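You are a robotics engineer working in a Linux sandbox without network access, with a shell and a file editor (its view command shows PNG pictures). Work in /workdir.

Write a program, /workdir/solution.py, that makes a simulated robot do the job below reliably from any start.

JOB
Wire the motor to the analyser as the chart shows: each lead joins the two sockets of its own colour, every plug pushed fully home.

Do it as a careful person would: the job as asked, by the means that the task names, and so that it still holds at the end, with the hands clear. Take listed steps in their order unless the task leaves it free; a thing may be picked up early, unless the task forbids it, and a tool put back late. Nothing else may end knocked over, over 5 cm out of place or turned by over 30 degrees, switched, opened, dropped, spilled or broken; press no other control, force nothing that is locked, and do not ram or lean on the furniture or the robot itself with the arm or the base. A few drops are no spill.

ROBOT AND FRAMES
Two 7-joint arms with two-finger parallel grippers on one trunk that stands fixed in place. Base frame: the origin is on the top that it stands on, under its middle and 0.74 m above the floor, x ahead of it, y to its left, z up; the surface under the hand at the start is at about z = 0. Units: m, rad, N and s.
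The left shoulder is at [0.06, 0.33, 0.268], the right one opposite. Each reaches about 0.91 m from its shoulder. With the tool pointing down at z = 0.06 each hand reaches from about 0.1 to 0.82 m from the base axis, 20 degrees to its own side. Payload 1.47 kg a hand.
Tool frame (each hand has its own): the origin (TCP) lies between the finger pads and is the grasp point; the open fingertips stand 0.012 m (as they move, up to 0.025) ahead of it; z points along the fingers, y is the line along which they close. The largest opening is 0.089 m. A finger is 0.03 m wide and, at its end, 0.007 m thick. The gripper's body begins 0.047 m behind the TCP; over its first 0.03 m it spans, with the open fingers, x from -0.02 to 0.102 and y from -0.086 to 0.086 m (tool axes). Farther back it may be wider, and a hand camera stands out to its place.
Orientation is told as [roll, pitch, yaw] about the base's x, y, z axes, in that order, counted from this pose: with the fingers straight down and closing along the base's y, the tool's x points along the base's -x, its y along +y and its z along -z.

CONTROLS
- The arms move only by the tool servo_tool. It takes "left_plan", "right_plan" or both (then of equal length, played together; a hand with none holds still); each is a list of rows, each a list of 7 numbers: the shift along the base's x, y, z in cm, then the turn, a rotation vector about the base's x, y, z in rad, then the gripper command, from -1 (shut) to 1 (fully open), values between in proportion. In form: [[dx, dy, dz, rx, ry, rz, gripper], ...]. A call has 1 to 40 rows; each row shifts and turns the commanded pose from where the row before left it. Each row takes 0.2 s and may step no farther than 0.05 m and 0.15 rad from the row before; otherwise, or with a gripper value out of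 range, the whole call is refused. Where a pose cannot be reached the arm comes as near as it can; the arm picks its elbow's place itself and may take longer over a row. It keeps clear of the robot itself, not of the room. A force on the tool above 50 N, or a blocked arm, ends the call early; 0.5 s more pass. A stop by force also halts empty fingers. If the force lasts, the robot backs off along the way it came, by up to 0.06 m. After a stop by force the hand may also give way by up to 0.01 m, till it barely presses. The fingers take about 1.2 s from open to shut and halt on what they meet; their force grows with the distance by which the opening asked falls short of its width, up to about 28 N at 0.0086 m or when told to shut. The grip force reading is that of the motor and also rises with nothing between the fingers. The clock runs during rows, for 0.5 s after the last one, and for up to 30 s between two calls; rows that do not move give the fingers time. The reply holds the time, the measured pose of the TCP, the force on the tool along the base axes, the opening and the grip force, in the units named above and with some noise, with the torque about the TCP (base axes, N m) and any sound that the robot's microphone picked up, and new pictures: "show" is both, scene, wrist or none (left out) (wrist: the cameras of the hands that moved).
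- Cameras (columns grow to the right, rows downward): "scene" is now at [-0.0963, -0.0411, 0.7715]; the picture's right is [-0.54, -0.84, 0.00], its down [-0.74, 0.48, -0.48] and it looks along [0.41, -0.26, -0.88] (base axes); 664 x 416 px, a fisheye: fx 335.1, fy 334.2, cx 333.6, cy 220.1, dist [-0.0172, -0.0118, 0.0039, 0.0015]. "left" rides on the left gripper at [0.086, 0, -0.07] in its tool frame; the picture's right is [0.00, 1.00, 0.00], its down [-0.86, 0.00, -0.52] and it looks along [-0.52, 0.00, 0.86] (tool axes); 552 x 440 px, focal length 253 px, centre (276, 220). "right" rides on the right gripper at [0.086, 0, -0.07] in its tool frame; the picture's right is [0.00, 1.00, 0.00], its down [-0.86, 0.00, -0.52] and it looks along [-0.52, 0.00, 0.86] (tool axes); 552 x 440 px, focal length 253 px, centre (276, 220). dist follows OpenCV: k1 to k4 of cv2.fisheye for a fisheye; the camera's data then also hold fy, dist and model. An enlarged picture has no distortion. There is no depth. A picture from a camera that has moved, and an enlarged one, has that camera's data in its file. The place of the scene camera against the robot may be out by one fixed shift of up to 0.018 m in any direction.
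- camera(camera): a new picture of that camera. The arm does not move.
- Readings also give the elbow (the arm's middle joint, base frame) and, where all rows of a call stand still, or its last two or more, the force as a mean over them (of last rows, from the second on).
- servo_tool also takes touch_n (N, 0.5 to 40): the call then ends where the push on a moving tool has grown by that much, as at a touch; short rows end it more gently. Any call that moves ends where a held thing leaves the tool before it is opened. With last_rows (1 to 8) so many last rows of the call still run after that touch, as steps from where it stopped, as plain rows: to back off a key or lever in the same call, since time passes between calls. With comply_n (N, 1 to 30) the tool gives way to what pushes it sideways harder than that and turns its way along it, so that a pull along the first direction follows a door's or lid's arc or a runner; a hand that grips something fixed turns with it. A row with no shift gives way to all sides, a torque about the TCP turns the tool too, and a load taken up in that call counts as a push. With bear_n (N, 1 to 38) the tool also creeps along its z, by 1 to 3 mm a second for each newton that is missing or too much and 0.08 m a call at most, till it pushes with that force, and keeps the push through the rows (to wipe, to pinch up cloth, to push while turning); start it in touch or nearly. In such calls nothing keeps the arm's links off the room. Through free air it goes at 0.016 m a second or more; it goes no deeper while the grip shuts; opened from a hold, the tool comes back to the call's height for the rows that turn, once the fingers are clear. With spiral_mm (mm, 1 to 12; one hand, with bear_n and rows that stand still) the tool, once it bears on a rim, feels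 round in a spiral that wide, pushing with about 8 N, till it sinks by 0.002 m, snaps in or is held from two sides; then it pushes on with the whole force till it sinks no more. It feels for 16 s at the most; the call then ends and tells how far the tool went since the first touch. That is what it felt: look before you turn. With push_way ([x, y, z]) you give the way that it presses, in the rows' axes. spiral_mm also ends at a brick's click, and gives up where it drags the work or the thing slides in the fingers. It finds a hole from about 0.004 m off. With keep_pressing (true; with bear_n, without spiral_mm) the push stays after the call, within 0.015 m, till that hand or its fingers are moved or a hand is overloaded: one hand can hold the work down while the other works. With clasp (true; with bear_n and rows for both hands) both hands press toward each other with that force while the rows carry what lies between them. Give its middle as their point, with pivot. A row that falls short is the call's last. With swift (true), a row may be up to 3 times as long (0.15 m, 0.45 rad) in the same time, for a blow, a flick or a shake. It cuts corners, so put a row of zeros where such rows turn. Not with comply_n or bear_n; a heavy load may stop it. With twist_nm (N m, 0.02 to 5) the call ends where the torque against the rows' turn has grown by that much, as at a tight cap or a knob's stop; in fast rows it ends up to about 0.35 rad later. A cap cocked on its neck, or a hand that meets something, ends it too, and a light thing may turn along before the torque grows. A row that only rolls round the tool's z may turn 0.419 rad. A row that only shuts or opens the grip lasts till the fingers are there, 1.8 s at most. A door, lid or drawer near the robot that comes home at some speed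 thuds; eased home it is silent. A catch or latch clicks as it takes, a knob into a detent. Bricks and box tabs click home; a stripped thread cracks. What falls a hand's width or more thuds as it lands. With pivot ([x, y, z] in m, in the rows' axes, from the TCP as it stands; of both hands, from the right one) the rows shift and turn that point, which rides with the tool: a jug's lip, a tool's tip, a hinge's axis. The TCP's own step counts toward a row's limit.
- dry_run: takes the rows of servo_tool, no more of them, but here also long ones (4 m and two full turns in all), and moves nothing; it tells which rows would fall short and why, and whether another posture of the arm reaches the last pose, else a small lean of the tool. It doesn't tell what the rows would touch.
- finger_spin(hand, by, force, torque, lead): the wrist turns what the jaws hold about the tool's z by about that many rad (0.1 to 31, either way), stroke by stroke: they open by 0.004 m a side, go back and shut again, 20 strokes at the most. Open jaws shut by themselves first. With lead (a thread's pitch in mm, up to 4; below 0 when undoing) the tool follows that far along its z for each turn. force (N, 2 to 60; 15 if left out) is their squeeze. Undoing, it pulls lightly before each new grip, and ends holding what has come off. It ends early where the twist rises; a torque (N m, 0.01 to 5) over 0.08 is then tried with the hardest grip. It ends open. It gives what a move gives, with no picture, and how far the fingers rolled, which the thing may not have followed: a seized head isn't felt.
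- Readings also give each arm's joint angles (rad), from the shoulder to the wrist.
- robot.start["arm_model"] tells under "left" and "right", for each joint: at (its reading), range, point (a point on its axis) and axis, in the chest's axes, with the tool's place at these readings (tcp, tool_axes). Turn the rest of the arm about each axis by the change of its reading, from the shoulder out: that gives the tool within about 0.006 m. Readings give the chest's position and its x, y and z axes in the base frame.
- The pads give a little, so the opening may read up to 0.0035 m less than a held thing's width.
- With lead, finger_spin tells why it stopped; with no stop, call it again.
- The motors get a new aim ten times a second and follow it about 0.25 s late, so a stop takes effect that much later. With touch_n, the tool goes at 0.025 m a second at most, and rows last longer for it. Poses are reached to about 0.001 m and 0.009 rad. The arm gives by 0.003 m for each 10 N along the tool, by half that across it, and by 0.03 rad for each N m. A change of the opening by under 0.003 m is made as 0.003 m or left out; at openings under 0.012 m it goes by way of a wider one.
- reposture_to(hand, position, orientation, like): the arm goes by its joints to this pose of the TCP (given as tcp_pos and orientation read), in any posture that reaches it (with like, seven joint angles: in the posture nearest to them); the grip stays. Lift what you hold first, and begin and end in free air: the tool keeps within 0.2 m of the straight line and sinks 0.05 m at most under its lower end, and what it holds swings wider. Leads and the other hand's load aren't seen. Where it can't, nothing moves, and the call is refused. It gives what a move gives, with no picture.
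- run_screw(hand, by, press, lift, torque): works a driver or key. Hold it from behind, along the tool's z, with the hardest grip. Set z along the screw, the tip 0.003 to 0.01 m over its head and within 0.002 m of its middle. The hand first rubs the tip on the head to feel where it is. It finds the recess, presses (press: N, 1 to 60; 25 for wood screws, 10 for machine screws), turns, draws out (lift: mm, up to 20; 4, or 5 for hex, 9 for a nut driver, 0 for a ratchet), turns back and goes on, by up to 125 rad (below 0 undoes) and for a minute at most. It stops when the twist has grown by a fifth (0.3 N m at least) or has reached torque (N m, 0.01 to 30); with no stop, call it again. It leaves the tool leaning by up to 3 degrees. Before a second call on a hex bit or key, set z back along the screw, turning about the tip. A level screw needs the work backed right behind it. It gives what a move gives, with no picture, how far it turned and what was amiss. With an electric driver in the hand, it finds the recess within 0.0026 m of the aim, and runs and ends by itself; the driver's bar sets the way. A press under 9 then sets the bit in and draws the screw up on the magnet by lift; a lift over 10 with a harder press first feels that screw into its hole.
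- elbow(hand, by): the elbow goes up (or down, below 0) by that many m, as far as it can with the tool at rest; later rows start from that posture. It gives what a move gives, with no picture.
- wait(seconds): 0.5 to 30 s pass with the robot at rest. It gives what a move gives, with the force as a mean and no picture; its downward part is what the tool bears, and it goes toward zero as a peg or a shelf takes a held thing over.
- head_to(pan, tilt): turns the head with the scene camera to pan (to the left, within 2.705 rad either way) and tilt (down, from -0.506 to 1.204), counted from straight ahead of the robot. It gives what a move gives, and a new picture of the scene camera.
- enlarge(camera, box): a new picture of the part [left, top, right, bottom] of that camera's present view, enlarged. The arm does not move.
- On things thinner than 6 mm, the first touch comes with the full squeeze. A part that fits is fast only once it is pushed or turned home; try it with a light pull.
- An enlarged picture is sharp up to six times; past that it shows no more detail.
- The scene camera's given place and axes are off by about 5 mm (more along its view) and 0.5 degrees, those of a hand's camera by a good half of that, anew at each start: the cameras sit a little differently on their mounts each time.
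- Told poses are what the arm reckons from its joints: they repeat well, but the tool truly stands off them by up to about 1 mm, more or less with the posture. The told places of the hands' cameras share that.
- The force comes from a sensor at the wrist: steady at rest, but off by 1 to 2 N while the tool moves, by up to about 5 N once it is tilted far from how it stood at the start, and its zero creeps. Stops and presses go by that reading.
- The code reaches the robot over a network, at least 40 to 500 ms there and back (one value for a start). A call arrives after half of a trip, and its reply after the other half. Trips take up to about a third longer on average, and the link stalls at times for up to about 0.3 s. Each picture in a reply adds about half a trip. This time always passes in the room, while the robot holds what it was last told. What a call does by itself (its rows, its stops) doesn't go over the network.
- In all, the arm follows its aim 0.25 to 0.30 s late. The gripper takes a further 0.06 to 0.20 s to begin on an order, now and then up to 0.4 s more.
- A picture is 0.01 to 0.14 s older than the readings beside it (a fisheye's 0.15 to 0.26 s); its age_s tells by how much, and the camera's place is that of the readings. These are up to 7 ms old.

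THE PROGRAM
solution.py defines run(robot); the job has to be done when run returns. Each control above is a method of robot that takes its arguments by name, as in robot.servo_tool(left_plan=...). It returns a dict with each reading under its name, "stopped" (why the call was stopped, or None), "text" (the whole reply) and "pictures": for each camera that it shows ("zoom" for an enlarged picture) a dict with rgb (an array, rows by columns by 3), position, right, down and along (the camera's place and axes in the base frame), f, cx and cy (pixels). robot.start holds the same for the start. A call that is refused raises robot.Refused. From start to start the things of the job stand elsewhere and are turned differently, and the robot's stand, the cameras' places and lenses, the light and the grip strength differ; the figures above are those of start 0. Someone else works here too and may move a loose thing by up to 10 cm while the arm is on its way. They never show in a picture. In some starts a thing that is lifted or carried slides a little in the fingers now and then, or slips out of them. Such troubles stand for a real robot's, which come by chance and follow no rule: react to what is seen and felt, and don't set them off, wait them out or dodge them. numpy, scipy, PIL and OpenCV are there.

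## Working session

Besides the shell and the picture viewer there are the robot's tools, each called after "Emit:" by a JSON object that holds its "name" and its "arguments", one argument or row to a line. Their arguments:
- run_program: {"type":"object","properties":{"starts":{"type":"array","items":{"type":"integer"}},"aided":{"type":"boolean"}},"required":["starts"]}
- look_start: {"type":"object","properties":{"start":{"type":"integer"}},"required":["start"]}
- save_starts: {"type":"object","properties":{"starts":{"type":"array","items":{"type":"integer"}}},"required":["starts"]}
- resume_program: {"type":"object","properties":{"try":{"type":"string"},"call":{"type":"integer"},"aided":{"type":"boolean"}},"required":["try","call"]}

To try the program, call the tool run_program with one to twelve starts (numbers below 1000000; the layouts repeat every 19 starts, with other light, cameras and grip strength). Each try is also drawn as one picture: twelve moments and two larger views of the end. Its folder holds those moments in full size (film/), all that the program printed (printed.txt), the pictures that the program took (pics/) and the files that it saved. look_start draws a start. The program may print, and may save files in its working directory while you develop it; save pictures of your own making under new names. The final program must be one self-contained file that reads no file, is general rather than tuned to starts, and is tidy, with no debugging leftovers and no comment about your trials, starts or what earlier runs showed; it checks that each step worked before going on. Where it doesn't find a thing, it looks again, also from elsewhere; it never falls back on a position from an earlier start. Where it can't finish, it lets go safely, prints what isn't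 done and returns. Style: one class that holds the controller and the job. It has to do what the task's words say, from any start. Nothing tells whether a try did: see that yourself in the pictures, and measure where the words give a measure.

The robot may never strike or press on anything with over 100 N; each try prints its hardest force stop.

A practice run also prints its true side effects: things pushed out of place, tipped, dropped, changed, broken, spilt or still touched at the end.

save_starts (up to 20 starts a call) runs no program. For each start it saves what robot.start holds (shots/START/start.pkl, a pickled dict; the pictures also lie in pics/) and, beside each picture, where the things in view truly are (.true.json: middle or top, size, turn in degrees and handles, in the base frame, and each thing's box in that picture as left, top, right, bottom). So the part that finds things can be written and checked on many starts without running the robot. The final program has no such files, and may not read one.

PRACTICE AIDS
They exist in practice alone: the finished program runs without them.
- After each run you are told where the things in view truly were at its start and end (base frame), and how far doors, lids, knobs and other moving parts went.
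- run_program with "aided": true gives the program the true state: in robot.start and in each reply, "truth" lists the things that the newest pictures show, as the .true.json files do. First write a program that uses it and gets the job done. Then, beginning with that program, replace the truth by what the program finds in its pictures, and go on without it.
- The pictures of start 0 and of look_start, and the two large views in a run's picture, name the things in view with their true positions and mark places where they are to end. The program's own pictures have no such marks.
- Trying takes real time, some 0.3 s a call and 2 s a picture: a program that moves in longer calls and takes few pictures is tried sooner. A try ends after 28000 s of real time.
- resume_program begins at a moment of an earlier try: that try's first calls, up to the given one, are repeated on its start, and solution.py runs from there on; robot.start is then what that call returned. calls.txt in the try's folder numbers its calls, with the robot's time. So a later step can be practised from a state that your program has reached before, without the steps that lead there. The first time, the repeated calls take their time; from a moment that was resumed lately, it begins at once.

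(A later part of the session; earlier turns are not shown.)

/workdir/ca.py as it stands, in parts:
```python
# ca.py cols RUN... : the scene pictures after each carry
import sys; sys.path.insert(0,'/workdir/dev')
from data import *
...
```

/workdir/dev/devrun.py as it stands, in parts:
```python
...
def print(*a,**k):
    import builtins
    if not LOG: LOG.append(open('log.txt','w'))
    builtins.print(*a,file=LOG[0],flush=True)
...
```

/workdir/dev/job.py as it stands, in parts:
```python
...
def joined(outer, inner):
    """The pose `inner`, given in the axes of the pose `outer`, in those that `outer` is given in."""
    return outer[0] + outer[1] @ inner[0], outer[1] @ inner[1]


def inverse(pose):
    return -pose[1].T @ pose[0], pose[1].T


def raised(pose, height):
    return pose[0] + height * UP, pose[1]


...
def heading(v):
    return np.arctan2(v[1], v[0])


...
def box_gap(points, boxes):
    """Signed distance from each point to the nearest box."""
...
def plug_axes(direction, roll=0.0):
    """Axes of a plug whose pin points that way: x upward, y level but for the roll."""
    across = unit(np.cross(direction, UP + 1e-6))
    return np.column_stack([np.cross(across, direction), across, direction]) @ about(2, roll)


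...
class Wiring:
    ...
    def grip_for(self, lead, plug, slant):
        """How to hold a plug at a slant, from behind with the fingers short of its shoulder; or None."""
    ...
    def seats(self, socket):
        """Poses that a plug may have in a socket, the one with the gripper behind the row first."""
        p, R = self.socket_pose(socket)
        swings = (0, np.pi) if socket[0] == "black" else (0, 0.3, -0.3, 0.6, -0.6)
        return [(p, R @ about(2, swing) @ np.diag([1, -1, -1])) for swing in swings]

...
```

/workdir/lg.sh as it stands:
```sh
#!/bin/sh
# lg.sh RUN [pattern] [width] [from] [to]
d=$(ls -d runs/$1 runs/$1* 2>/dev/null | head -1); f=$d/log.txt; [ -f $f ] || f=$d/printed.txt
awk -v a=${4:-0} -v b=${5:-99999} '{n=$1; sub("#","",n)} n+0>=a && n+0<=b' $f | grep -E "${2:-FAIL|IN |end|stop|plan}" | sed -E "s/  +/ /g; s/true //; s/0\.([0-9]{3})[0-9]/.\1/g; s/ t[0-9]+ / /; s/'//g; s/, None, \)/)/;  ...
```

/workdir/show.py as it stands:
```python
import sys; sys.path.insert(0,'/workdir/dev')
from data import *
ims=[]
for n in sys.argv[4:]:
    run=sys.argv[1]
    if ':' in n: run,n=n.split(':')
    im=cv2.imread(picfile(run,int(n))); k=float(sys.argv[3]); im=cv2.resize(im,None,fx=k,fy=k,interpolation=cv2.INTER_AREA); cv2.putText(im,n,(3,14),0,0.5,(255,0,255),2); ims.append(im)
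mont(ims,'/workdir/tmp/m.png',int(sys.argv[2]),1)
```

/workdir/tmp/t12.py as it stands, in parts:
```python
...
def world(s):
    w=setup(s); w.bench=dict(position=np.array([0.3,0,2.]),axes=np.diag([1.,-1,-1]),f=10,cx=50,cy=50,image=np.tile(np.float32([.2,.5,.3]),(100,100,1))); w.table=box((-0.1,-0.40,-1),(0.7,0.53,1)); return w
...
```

```bash
cd /workdir; cat dev/parts/12_views.py dev/parts/14_vision.py
```

```text
def project(view, points):
    x, y, z = np.moveaxis((points - view["position"]) @ view["axes"], -1, 0)
    if view.get("model") == "fisheye":
        r = np.maximum(np.hypot(x, y), 1e-9)
        angle = np.arctan2(r, z)
        scale = angle * np.polyval(np.r_[view["dist"][::-1], 1], angle ** 2) / r
    else:
        scale = 1 / np.maximum(z, 1e-6)
    return np.stack([view["f"] * x * scale + view["cx"], view.get("fy", view["f"]) * y * scale + view["cy"]], -1)


def corrected(view, error):
    """The view with its camera shifted and turned on its mount."""
    mount = view["mount"]
    return dict(view, position=view["position"] + mount @ error[:3], axes=turned(mount @ error[3:]) @ view["axes"])


def sample(view, points, image=None):
    """What the picture shows at points of the room; NaN outside the picture."""
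    uv = (project(view, points) - 0.5).astype(np.float32).reshape(-1, points.shape[-2], 2)
    image = view["image"] if image is None else image
    out = cv2.remap(image, np.clip(uv, -9, 9999), None, cv2.INTER_LINEAR, borderValue=(np.nan,) * 3)
    return out.reshape(points.shape[:-1] + image.shape[2:])


def ramp(value, start, end):
    return np.clip((value - start) / (end - start), 0, 1)


def paint(colours, name):
    """How surely colours (red, green, blue from 0 to 1) are of a paint; 0 where nothing is seen."""
    flat = np.nan_to_num(colours, nan=1.0).astype(np.float32).reshape(-1, 1, 3)
    hue, saturation, value = cv2.cvtColor(flat, cv2.COLOR_RGB2HSV).reshape(-1, 3).T.reshape((3,) + colours.shape[:-1])

    def hued(name):
        a, b, c, d = HUES[name]
        return ramp(hue, a, b) * ramp(hue, d, c)

    green = hued("green") * ramp(saturation, 0.08, 0.2) * ramp(saturation * value, 0.02, 0.05)
    vivid = ramp(saturation, 0.3, 0.5) * ramp(saturation * value, 0.1, 0.2)
    if name == "green":
        return green
    if name == "black":
        return ramp(value, 0.5, 0.33) * (1 - green) * (1 - vivid)
    if name == "silver":
        return ramp(value, 0.08, 0.2) * (1 - green) * (1 - vivid)
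    if name == "white":
        return ramp(value, 0.4, 0.6) * ramp(saturation, 0.3, 0.18)
    if name == "vivid":
        return vivid * (1 - green)
    if name == "gold":
        return hued(name) * ramp(saturation, 0.1, 0.3)
    return hued(name) * vivid


def levelled(rgb):
    """A picture's colours as if it were exposed for the green table."""
    image = np.float32(rgb) / 255
    coarse = image[::6, ::6]
    table = coarse[paint(coarse, "green") > 0.8][:, 1]
    return image * float(np.clip(0.45 / np.median(table), 0.5, 1.6)) if len(table) > 100 else image


def circle(corners):
    angles = (np.arange(corners) + 0.5) * 2 * np.pi / corners
    return np.column_stack([np.cos(angles), np.sin(angles)])


def oblong(half_x, half_y, rounding):
    return np.sign(circle(12)) * (half_x - rounding, half_y - rounding) + rounding * circle(12)


def solid(*sections):
    """The corners of a convex part from its cross-sections, each a z and an outline."""
    return np.array([(x, y, z) for z, outline in sections for x, y in outline])


def plug_parts(lead):
    """A plug's body, boot and pin from the middle of its shoulder, z along the pin and y across its wider side."""
    boot = solid((-0.0342, 0.00285 * circle(12)), (-0.024, 0.0043 * circle(12))), lead
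    if lead == "black":
        body, end, tongue = oblong(0.006, 0.0085, 0.0012), oblong(0.0051, 0.0076, 0.0006), oblong(0.00225, 0.006, 0.0003)
        return [(solid((-0.024, end), (-0.023, body), (-0.001, body), (0, end)), lead), boot,
                (solid((0, tongue), (0.0075, tongue), (0.009, tongue * (0.6, 0.9))), "silver")]
    body, pin = 0.00704 * circle(8), 0.0018 * circle(12)
    return [(solid((-0.0242, 0.74 * body), (-0.022, body), (-0.0012, body), (0, 0.9 * body)), lead), boot,
            (solid((0, pin), (0.0118, pin), (0.0137, 0.68 * pin)), "gold")]


def telling_parts(lead):
    """Two sets of parts that show where a held plug is. A black plug's rear face gleams and is left out."""
    body, boot, pin = plug_parts(lead)
    if lead != "black":
        return [body, boot, pin], [pin]
    front = np.maximum(body[0], (-1, -1, -0.014)), lead
    return [front, pin], [front]


def socket_mark(y, colour):
    edge = oblong(0.008, 0.0115, 0.002) if colour == "black" else 0.00925 * circle(24)
    return solid((FACE, edge + (ROW, y))), colour


def rig_parts():
    """The marks on the rig's white faces: sockets, keys and display."""
    sockets = [socket_mark(y, "vivid") for places in ROUND_SOCKETS.values() for y in places]
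    sockets += [socket_mark(y, "black") for y in FLAT_SOCKETS.values()]
    marks = [0.005 * circle(16) + (x, -0.128) for x in (0.0195, 0.0415)] + [oblong(0.0205, 0.046, 0.0001) + (0.031, -0.066)]
    return sockets + [(solid((FACE, mark)), "black") for mark in marks]


def outline(view, parts, pose):
    """Points on a thing's outline in a view: their places on the thing, outward normals and parts' numbers."""
    p, R = pose
    pixel = np.linalg.norm(p - view["position"]) / view["f"]
    hulls = []
    for corners, _ in parts:
        uv = project(view, corners @ R.T + p).clip(-1e4, 1e4).astype(np.float32)
        order = cv2.convexHull(uv, returnPoints=False)[:, 0]
        way = np.roll(uv[order], -1, 0) - uv[order]
        hulls.append((corners[order], uv[order], np.linalg.norm(way, axis=1), unit(way)[:, ::-1] * (1, -1)))
    found = []
    for k, (corners, uv, length, normal) in enumerate(hulls):
        ends = np.cumsum(length)
        at = np.arange(0.5, ends[-1], max(0.001 / pixel, 1.5))
        side = np.searchsorted(ends, at)
        back = ((ends[side] - at) / np.maximum(length[side], 1e-9))[:, None]
        after = (side + 1) % len(uv)
        spots = uv[after] + back * (uv[side] - uv[after])
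        clear = np.ones(len(at), bool)
        for _, other, _, outward in hulls[:k] + hulls[k + 1:]:
            clear &= (spots @ outward.T - (other * outward).sum(1)).max(1) > 0.0004 / pixel
        points = corners[after] + back * (corners[side] - corners[after])
        found.append((points[clear], normal[side][clear], np.full(clear.sum(), k)))
    return [np.concatenate(column) for column in zip(*found)]


def edges(view, parts, pose, reach):
    """Looks across a thing's outline for its true edge. Gives points, normals, the edge's pixels and its strength."""
    points, normals, part = outline(view, parts, pose)
    placed = points @ pose[1].T + pose[0]
    uv = project(view, placed)
    seen = ((uv > 3) & (uv < np.array(view["image"].shape[1::-1]) - 3)).all(1)
    points, normals, part, uv = points[seen], normals[seen], part[seen], uv[seen]
    if not seen.any():
        return points, normals, uv, np.zeros(0), 1.0
    pixel = np.linalg.norm(placed[seen] - view["position"], axis=1).mean() / view["f"]
    step = max(reach / pixel / 10, 0.5)
    span, half = max(int(reach / pixel / step), 3), int(np.clip(np.ceil(1.5 / step), 2, 3))
    across = np.arange(-span - half, span + half + 1) * step
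    grid = (uv[:, None, None] - 0.5 + across[:, None, None] * normals[:, None, None]
            + max(step, 0.7) * np.array([[-1], [0], [1]]) * (normals[:, ::-1] * (1, -1))[:, None, None])
    profile = cv2.remap(view["image"], grid.astype(np.float32).reshape(len(uv), -1, 2), None, cv2.INTER_LINEAR,
                        borderMode=cv2.BORDER_REPLICATE).reshape(len(uv), -1, 3, 3).mean(2)
    window = np.lib.stride_tricks.sliding_window_view(profile, half, axis=1).mean(-1)
    inner, outer = window[:, :-half - 1], window[:, half + 1:]
    change = np.linalg.norm(inner - outer, axis=-1) / np.clip((inner + outer).mean(-1) + 0.2, 0, 1)
    gate = np.zeros_like(change)
    for name in {name for _, name in parts}:
        mine = np.isin(part, [k for k, (_, other) in enumerate(parts) if other == name])
        if mine.any():
            alike = 0.6 if name in ("gold", "silver") else 0.95
            differs = 1 - alike * paint(outer[mine], name)
            if name == "black":
                differs = np.maximum(differs, ramp(outer[mine].sum(-1) / (inner[mine].sum(-1) + 0.03), 1.2, 1.8))
            gate[mine] = paint(inner[mine], name) * differs
    near = cv2.dilate(gate, np.ones((1, 3)))
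    peak = change >= cv2.dilate(change, np.ones((1, 3)))
    strength = near * peak * ramp(change, 0.02, 0.2)
    rows = np.arange(len(uv))
    best = (strength * np.exp(-0.5 * np.linspace(-1, 1, 2 * span + 1) ** 2))[:, 1:-1].argmax(1) + 1
    before, top, after = (change[rows, best + k] for k in (-1, 0, 1))
    offset = best - span + np.clip(0.5 * (before - after) / np.minimum(before - 2 * top + after, -1e-6), -0.5, 0.5)
    return points, normals, uv + step * offset[:, None] * normals, strength[rows, best], pixel


def fit(arrange, spread, reaches=NEAR):
    """Moves models onto the edges in pictures.

    arrange(x) lists (view, parts, pose) for the parameters x, which are near zero within `spread`.
    Gives x and, for each entry of the list, the share of its outline that was found in place.
    """
    spread = np.asarray(spread, float)
    x = np.zeros(len(spread))
    for reach in reaches:
        matches = [edges(*entry, reach) for entry in arrange(x)]

        def misses(x):
            return np.concatenate([
                ((project(view, points @ R.T + p) - found) * normals).sum(1) * pixel
                for (view, _, (p, R)), (points, normals, found, _, pixel) in zip(arrange(x), matches)])

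        miss = misses(x)
        slope = np.column_stack([(misses(x + 1e-3 * nudge) - miss) / 1e-3 for nudge in np.diag(spread)])
        strength = np.concatenate([m[3] for m in matches])
        noise = np.concatenate([np.full(len(m[3]), 0.00015 + 0.3 * m[4]) for m in matches])
        change = np.zeros(len(x))
        scale = np.maximum(0.25 * reach, noise)
        for _ in range(8):
            weight = 0.15 * strength / (scale * noise) / (1 + ((miss + slope @ change) / scale) ** 2)
            change = -np.linalg.solve(slope.T * weight @ slope + np.eye(len(x)), slope.T @ (weight * miss) + x / spread)
        x = x + change * spread
    good = strength * np.exp(-0.5 * ((miss + slope @ change) / (1.3 * noise)) ** 2)
    shares = np.split(good, np.cumsum([len(m[3]) for m in matches])[:-1])
    return x, [share.sum() / max(len(share), 40) for share in shares]


def nudged(pose, x):
    """A pose shifted by x[:3] and turned by x[3:6], both along its own axes."""
    return pose[0] + pose[1] @ x[:3], pose[1] @ turned(x[3:6])


def stencil(res, *patches):
    """A pattern from patches (x from, x to, y from, y to, value); later ones cover earlier ones."""
    reach = np.abs(np.array(patches)[:, :4]).reshape(-1, 2, 2).max((0, 2))
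    x, y = np.meshgrid(*(np.arange(-n, n + 1) * res for n in np.ceil(reach / res)), indexing="ij")
    pattern = np.zeros(x.shape, np.float32)
    for x0, x1, y0, y1, value in patches:
        pattern[(x >= x0) & (x <= x1) & (y >= y0) & (y <= y1)] = value
    return np.where(pattern > 0, pattern / pattern[pattern > 0].sum(), pattern / -pattern[pattern < 0].sum())


def level_grid(middle, half, res):
    x, y = np.meshgrid(*(np.arange(-h, h, res) for h in half), indexing="ij")
    return np.stack([x, y, 0 * x], -1) + middle


def search(plan, pattern, yaws):
    """For each cell of a plan, the best score of a pattern turned about its middle, and the yaw of that."""
    size = int(np.hypot(*pattern.shape)) // 2 * 2 + 1
    scores = []
    for yaw in yaws:
        warp = cv2.getRotationMatrix2D((np.array(pattern.shape[::-1]) - 1) / 2, np.degrees(yaw), 1)
        warp[:, 2] += (size - np.array(pattern.shape[::-1])) / 2
        kernel = cv2.warpAffine(pattern, warp, (size, size))
        scores.append(cv2.filter2D(plan.astype(np.float32), -1, kernel, borderType=cv2.BORDER_CONSTANT))
    return np.max(scores, 0), np.asarray(yaws)[np.argmax(scores, 0)]
```

```bash
cd /workdir; python3 show.py 023_start39 3 0.7 291 300 310 102 115 358; grep -E '^(31[0-9]|32[0-9]) ' runs/023_start39/calls.txt | cut -c1-170 | head -8; ./lg.sh 023_start39 'press' 400 320 360
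```

```text
310 600.0 s enlarge
311 601.7 s servo_tool
312 603.2 s servo_tool
313 605.2 s servo_tool
314 606.7 s servo_tool
315 608.2 s servo_tool
316 609.7 s servo_tool
317 611.3 s servo_tool
#328 press 30 False z0 81.8 0.0:-0,2,3 0.0,0,5 -0.1:-1,2,8 -0.4:-0,1,10 -0.9:-1,2,12 -1.4:-1,2,15 -2.8:-1,0,14 -3.0:-1,0,15 -3.3:-2,1,18 -3.6:-2,2,21 -3.7:-2,2,24 -3.8:-2,3,27 -3.9:-3,2,29 -5.1:-3,3,31 -4.7,-6,-0
#342 press 30 False z0 80.4 0.0,-3,2 0.0,-2,5 0.0,-2,8 0.0,-1,11 -0.3:-1,0,16 -0.4:-1,0,17 -0.6:-0,1,19 -0.8:-1,2,25 -0.8:-2,1,28 -0.9:-3,2,30 -0.2,-4,-0
#357 press 30 False z0 81.4 0.0,-3,2 0.0,-0,6 0.0,-1,8 -0.1:-1,1,12 -0.2:-1,1,14 -0.3:-0,1,17 -1.1:-1,1,18 -1.0:-3,1,23 -1.3:-2,1,25 -1.3:-3,2,28 -1.5:-2,2,31 -0.8,-4,-0Traceback (most recent call last):
  File "/workdir/show.py", line 7, in <module>
    im=cv2.imread(picfile(run,int(n))); k=float(sys.argv[3]); im=cv2.resize(im,None,fx=k,fy=k,interpolation=cv2.INTER_AREA); cv2.putText(im,n,(3,14),0,0.5,(255,0,255),2); ims.append(im)
                  ~~~~~~~^^^^^^^^^^^^
  File "/workdir/dev/data.py", line 53, in picfile
    return dict(zip(calls[::-1],fs[::-1]))[n]
           ~~~~~~~~~~~~~~~~~~~~~~~~~~~~~~~^^^
KeyError: 358
```

View /workdir/tmp/m.png

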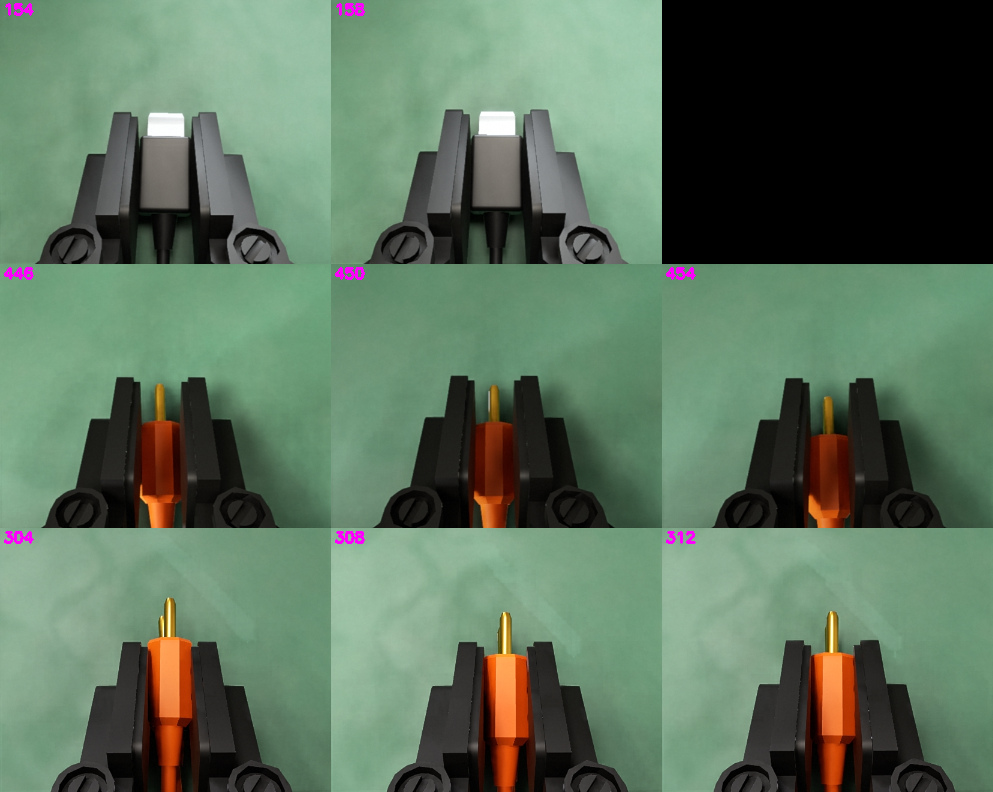

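```bash
cd /workdir; python3 show.py 023_start39 3 0.62 291 300 310 102 115 359
```

```text
(no output)
```

View /workdir/tmp/m.png

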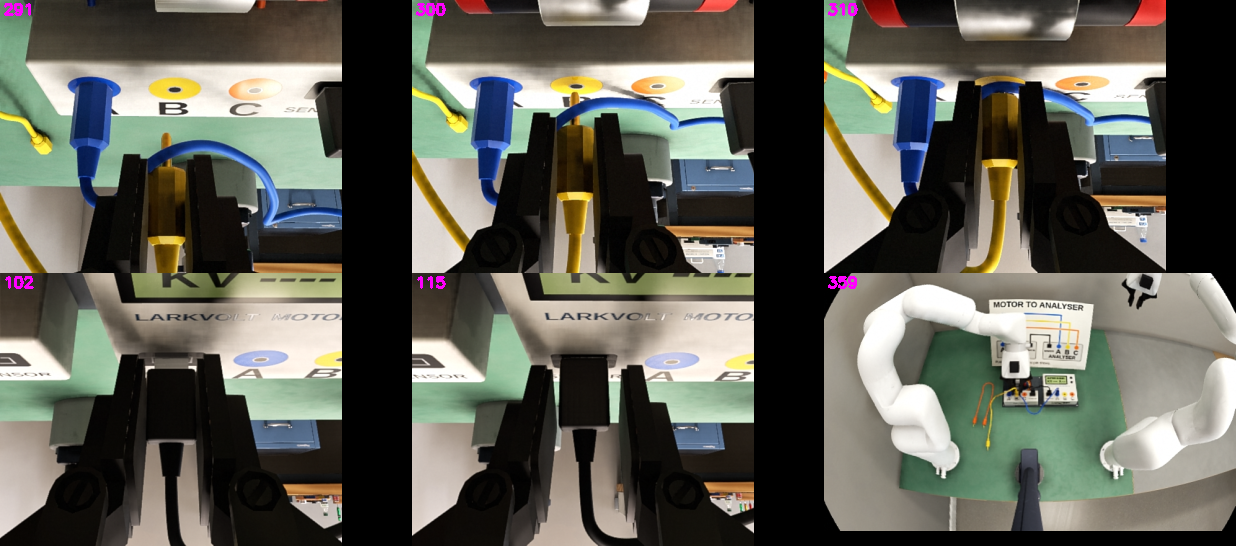

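```bash
cd /workdir; ./lg.sh 023_start51 'gripped|carried|look|touch|press|entered|FAIL' 150 158 215;  ./lg.sh 023_start38 'gripped|carried|look|touch|press|entered|FAIL' 150 526 540; ./lg.sh 023_start38 'gripped|carried|look|touch|press|entered|FAIL' 150 169 215
```

```text
#167 gripped w.017 [-21.2 0.0 28.4] b37.0 [ .182 -0.278 .026]
#169 carried w.016 [-0.6 0.4 -1.4]
#171 look [-21.3 1.6 27.8] b36.7 err [-1.4 1. 1.4] yaw187 tilt89 rig [-1.5 0.6 1.4] tip [ 1.5 0. 15.5] [0.2 0.35 0.49 0.93]
#173 touch 4 [ 0.326 -.081 .085] [-0.5 0.5 0.6]
#176 look [-21.4 2.0 27.7] b36.3 err [-0.3 1.6 1.3] yaw188 tilt90 rig [-0.2 0.9 0.7] tip [-8.8 0.9 7. ] [0.31 0.49 0.38 0.27]
#178 look [-21.4 1.6 28.0] b35.7 err [-0.2 1.2 1.6] yaw188 tilt89 rig [-0.3 0.5 0.9] tip [-11.7 0.2 7.2] [0.36 0.53 0.36 0.36]
#179 touch 7 [ .324 -.081 .085] [0.1 0.7 1.3]
#186 press 10 False z0 84.9 0.0,-2,5 0.0,-2,7 -2.6,-1,5 -3.2:-1,-1,7 -3.2:-1,-2,10 -3.3,-1,11 -2.8,-0,0
#189 look [-21.5 1.8 28.0] b35.3 err [-0.8 1.4 1.5] yaw188 tilt89 rig [-1.7 0.4 1.4] tip [-7.9 0.1 6.6] [0.38 0.52 0.35 0.3 ]
#191 look [-21.5 1.7 28.1] b35.1 err [-0.2 1.6 1. ] yaw188 tilt89 rig [-2.4 0.5 2. ] tip [-7.7 -0.1 6.5] [0.29 0.43 0.34 0.31]
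#193 look [-21.6 2.0 28.0] b34.6 err [-0.2 1.9 1. ] yaw188 tilt89 rig [-1.2 0.5 1.4] tip [-7.5 0.2 7. ] [0.34 0.48 0.38 0.4 ]
#194 touch 7 [ .327 -.080 .085] [-0.2 0.2 1.8]
#201 press 10 False z0 85.7 0.0:-0,-1,4 -0.3,-2,6 -3.3,0,1 -3.5:-1,-2,6 -3.6:-0,-1,7 -3.8:-1,-2,10 -3.3:-0,0,1
#204 look [-21.7 1.6 28.7] b34.7 err [0.2 1.2 0.4] yaw188 tilt88 rig [-1.8 0.4 1.5] tip [-10.7 0. 6.5] [0.3 0.46 0.36 0.41]
#206 look [-21.7 1.7 28.6] b34.6 err [0.4 2. 1.3] yaw188 tilt88 rig [-1.8 0.4 1.5] tip [-10.5 -0.3 6.3] [0.31 0.46 0.36 0.37]
#207 touch 7 [ .324 -.081 0.086 ] [-0.1 -0.1 1.3]
#214 press 10 False z0 85.4 0.0,-1,5 -1.5,-1,2 -3.3:-0,-0,3 -3.3:-1,-2,6 -3.4:-1,-1,9 -3.4:-1,-2,12 -2.8,0,1
#535 gripped w.012 [-18.8 0.0 29.1] b28.1 [.219 .250 .025]
#537 carried w.012 [ 0.1 -0.8 0.4]
#539 FAIL the yellow plug is not seen in the fingers [wire, enter, look_at_socket, look_in_hand]
#178 gripped w.013 [-20.3 0.0 29.4] b33.8 [ .190 -.116 .028]
#180 carried w.013 [-2. -1.2 1.6]
#182 look [-20.4 1.1 26.9] b33.8 err [-0.1 -0.7 0.5] yaw-27 tilt90 rig [-0.8 0.2 -0.1] tip [ 0.2 -2.4 18.6] [0.12 0.17 0.68 0.48]
#184 touch 4 [ .346 -.115 0.087 ] [-1.5 -2.7 3.9]
#187 look [-20.4 1.7 27.1] b33.5 err [-0. -2. 1.] yaw-28 tilt89 rig [-0.7 -0. 0.3] tip [ 3. -0.2 4.7] [0.26 0.2 0.75 0.55]
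#189 look [-20.5 1.3 27.0] b33.4 err [-0.2 -1.6 0.2] yaw-28 tilt89 rig [-0.5 0.2 0.3] tip [ 3.7 -0. 4.9] [0.28 0.22 0.74 0.52]
#191 look [-20.5 1.6 27.1] b33.4 err [-0.3 -1.7 0.5] yaw-28 tilt89 rig [-0.5 -0.1 0.3] tip [3.7 0.2 4.2] [0.28 0.25 0.73 0.5 ]
#192 touch 7 [ .360 -.115 .085] [-2.1 -1.4 3.9]
#197 press 10 False z0 85.6 0.0,-0,2 -0.1:-1,-1,5 -0.1:-2,-2,8 -0.1:-1,-0,12 0.3,0,0
#200 look [-20.6 1.4 27.2] b33.4 err [-0.4 -1.1 0.6] yaw-28 tilt89 rig [-0.4 0. 0.2] tip [5.5 0.6 4.4] [0.29 0.25 0.73 0.49]
#202 look [-20.6 1.7 27.3] b33.4 err [-0.6 -1. 0.5] yaw-28 tilt90 rig [-0.4 -0. 0.1] tip [ 5.1 -0.4 4.4] [0.27 0.23 0.73 0.5 ]
#204 look [-20.7 1.6 27.0] b33.5 err [-0.6 -1.8 0. ] yaw-28 tilt89 rig [-0.7 0.2 0.3] tip [ 5.5 -0.3 4.7] [0.27 0.22 0.74 0.49]
#205 touch 7 [ .362 -.115 .085] [-2.5 -1.4 3.8]
#210 press 10 False z0 85.9 0.0,-0,2 -0.1:-1,-1,5 -0.2:-1,0,7 -0.2:-1,-0,12 0.0,1,2
#213 look [-20.7 1.7 27.4] b33.3 err [-0.7 -1.3 0.8] yaw-28 tilt89 rig [-0.5 -0.1 0.2] tip [2.2 0.4 4.6] [0.28 0.21 0.73 0.54]
#215 look [-20.7 1.6 27.5] b33.2 err [-0.9 -1.4 -0.1] yaw-28 tilt89 rig [-0.3 -0. 0.2] tip [1.9 0.2 4.7] [0.31 0.24 0.72 0.54]
```

```bash
cd /workdir; python3 show.py 023_start51 3 0.62 171 176 191 023_start38:539 023_start38:182 023_start38:191
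```

```text
(no output)
```

View /workdir/tmp/m.png

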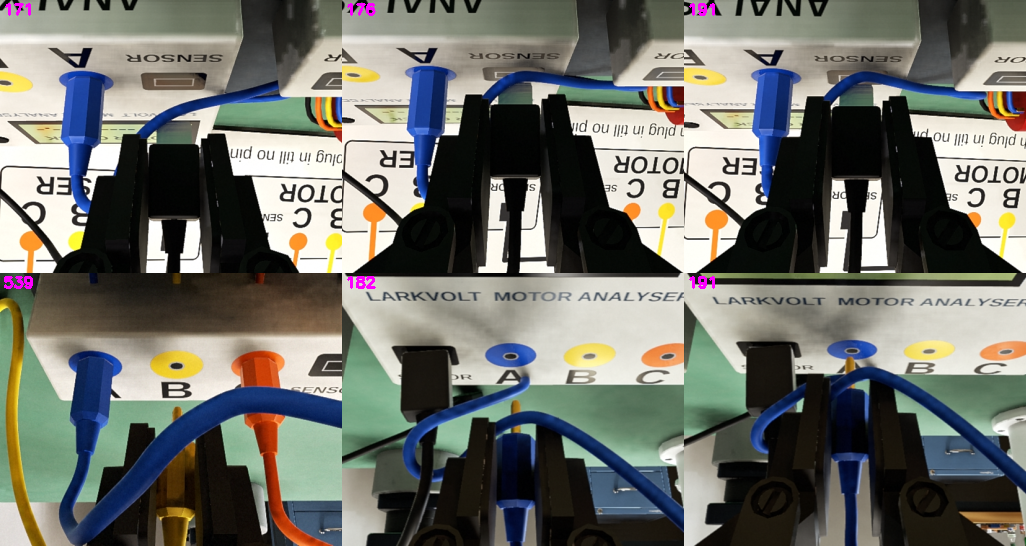

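```bash
cd /workdir; cat tmp/t5.py | head -40; cat > tmp/t30.py <<'E'
exec(open('tmp/t12.py').read().split("if __name__")[0])
for s in range(19):
    w=world(s); out=[]
    g=w.grip_for('blue',(np.array([0.3,0,1.0]),plug_axes(np.array([1.,0,0]))),SLANTS[0])
    hand=np.vstack([HAND_BALLS+[0,0,0,0.006],[0,0,-0.18,0.06],[0,0,-0.26,0.07]])
    for sock in [('blue','motor'),('black','motor'),('orange','analyser')]:
        seat=w.seats(sock)[0]; end=raised(joined(seat,inverse(g.held)),0.03)
        d=0
        while d<0.2 and (box_gap(end[0]+d*seat[1][:,0]+hand[:,:3]@end[1].T,w.room)-hand[:,3]).min()>0: d+=0.005
        out.append(round(d,3))
    print(s,w.rig[0][:2].round(2),round(np.degrees(heading(w.rig[1][:,0]))),out)
E
python3 tmp/t30.py
```

```text
import sys; sys.path.insert(0,'dev')
from data import *
def setup(s):
    w=W(s); T=truth(s)
    rig=[t for t in T if t['name']=='motor test rig'][0]; ch=[t for t in T if t['name']=='wiring chart'][0]
    w.rig=(np.array(rig['centre'])*[1,1,0],about(2,np.radians(rig['yaw']+90)))
    A=about(2,np.radians(ch['yaw']+90)); foot=np.array(ch['centre'])*[1,1,0]-A[:,0]*0.0965
    w.room=w.room[:3]+[box((-1,0.53,-1),(2,2,2)),box((0.7,-2,-1),(2,2,2)),box((0,-0.21,0),(0.1,0.21,0.283),foot,A@about(1,0.36))]
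    w.now=dict(w.now); 
    for h in HANDS: w.now[h+'_joint angles']=PARKED
    for b in ROUND_SOCKETS:
        w.sockets.update({(l,b):y for l,y in zip(PHASES,ROUND_SOCKETS[b])}); w.sockets['black',b]=FLAT_SOCKETS[b]
    for t in T:
        if 'plug' in t['name']:
            lead=t['name'].split()[0].replace('sensor','black'); a=np.radians(t['yaw']+90); d=np.array([np.cos(a),np.sin(a),0])
            w.loose.setdefault(lead,[]).append((np.r_[t['centre'][:2],0.0065]+d*(0.0125 if lead=='black' else 0.01),plug_axes(d)))
    return w
if __name__=='__main__':
  for s in range(19):
    w=setup(s); out=[]; t=time.time()
    for lead in LEADS:
        P=sorted(w.loose.get(lead,[]),key=lambda p:abs(p[0][1]-w.rig[0][1])); o=''
        if not P: out.append(lead+' ?'); continue
        side=1 if P[0][0][1]>w.rig[0][1] else -1
        for plug,b in zip(P,('motor','analyser')[::side]):
            G=w.seats((lead,b)); r=w.plan(lead,plug,G,side,SLANTS)
            o+=' %s%2.0f/%d:%2.0f'%(r.hand[0],np.degrees(r.slant),[g is r.goal for g in G].index(True),r.room*1000) if r else ' --------'
            w.plugged.append((lead,b))
        del w.loose[lead]
        out.append(lead[:3]+o)
    print(s,w.rig[0][:2].round(2),' | '.join(out),'%.0fs'%(time.time()-t))Traceback (most recent call last):
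  File "/workdir/tmp/t30.py", line 1, in <module>
    exec(open('tmp/t12.py').read().split("if __name__")[0])
    ~~~~^^^^^^^^^^^^^^^^^^^^^^^^^^^^^^^^^^^^^^^^^^^^^^^^^^^
  File "<string>", line 1
    exec(open('tmp/t5.py').read().split("
                                        ^
SyntaxError: unterminated string literal (detected at line 1)
```

```bash
cd /workdir; python3 - <<'E'
a=open('tmp/t5.py').read().split("if __name__")[0]
b=open('tmp/t12.py').read().split('\n',1)[1].split("if __name__")[0]
open('dev/off.py','w').write(a.replace("'dev'","'/workdir/dev'")+b)
E
sed -i '1s/.*/import sys; sys.path.insert(0,"dev"); from off import */' tmp/t30.py; python3 tmp/t30.py
```

```text
0 [ 0.38 -0.05] -1 [0.08, 0.065, 0.035]
1 [ 0.34 -0.04] 1 [0.045, 0.04, 0.03]
2 [ 0.35 -0.02] 9 [0.16, 0.075, 0.05]
3 [0.25 0.01] -1 [0.095, 0.1, 0.11]
4 [ 0.36 -0.04] 17 [0.175, 0.125, 0.035]
5 [0.32 0.04] -4 [0.05, 0.07, 0.11]
6 [ 0.25 -0.08] -1 [0.115, 0.115, 0.115]
7 [0.21 0.  ] 12 [0.195, 0.1, 0.1]
8 [ 0.2  -0.04] 4 [0.1, 0.1, 0.09]
9 [ 0.37 -0.01] -1 [0.08, 0.065, 0.045]
10 [ 0.34 -0.05] -1 [0.1, 0.1, 0.1]
11 [ 0.21 -0.03] -12 [0.105, 0.11, 0.12]
12 [ 0.36 -0.05] -5 [0.09, 0.1, 0.11]
13 [ 0.39 -0.04] 7 [0.1, 0.08, 0.04]
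14 [ 0.28 -0.04] -9 [0.09, 0.1, 0.125]
15 [ 0.28 -0.04] -10 [0.025, 0.05, 0.095]
16 [0.27 0.01] -16 [0.055, 0.08, 0.155]
17 [ 0.36 -0.04] 15 [0.185, 0.13, 0.07]
18 [0.28 0.03] -7 [0.095, 0.09, 0.11]
```

```bash
cd /workdir; grep -E 'enlarge|camera' runs/023_start39/calls.txt | awk '$1>455 && $1<470' | head; python3 show.py 023_start39 2 0.9 464 465
```

```text
460 878.0 s enlarge
464 884.4 s enlarge
465 885.0 s enlarge
466 885.5 s camera
468 888.2 s enlarge
```

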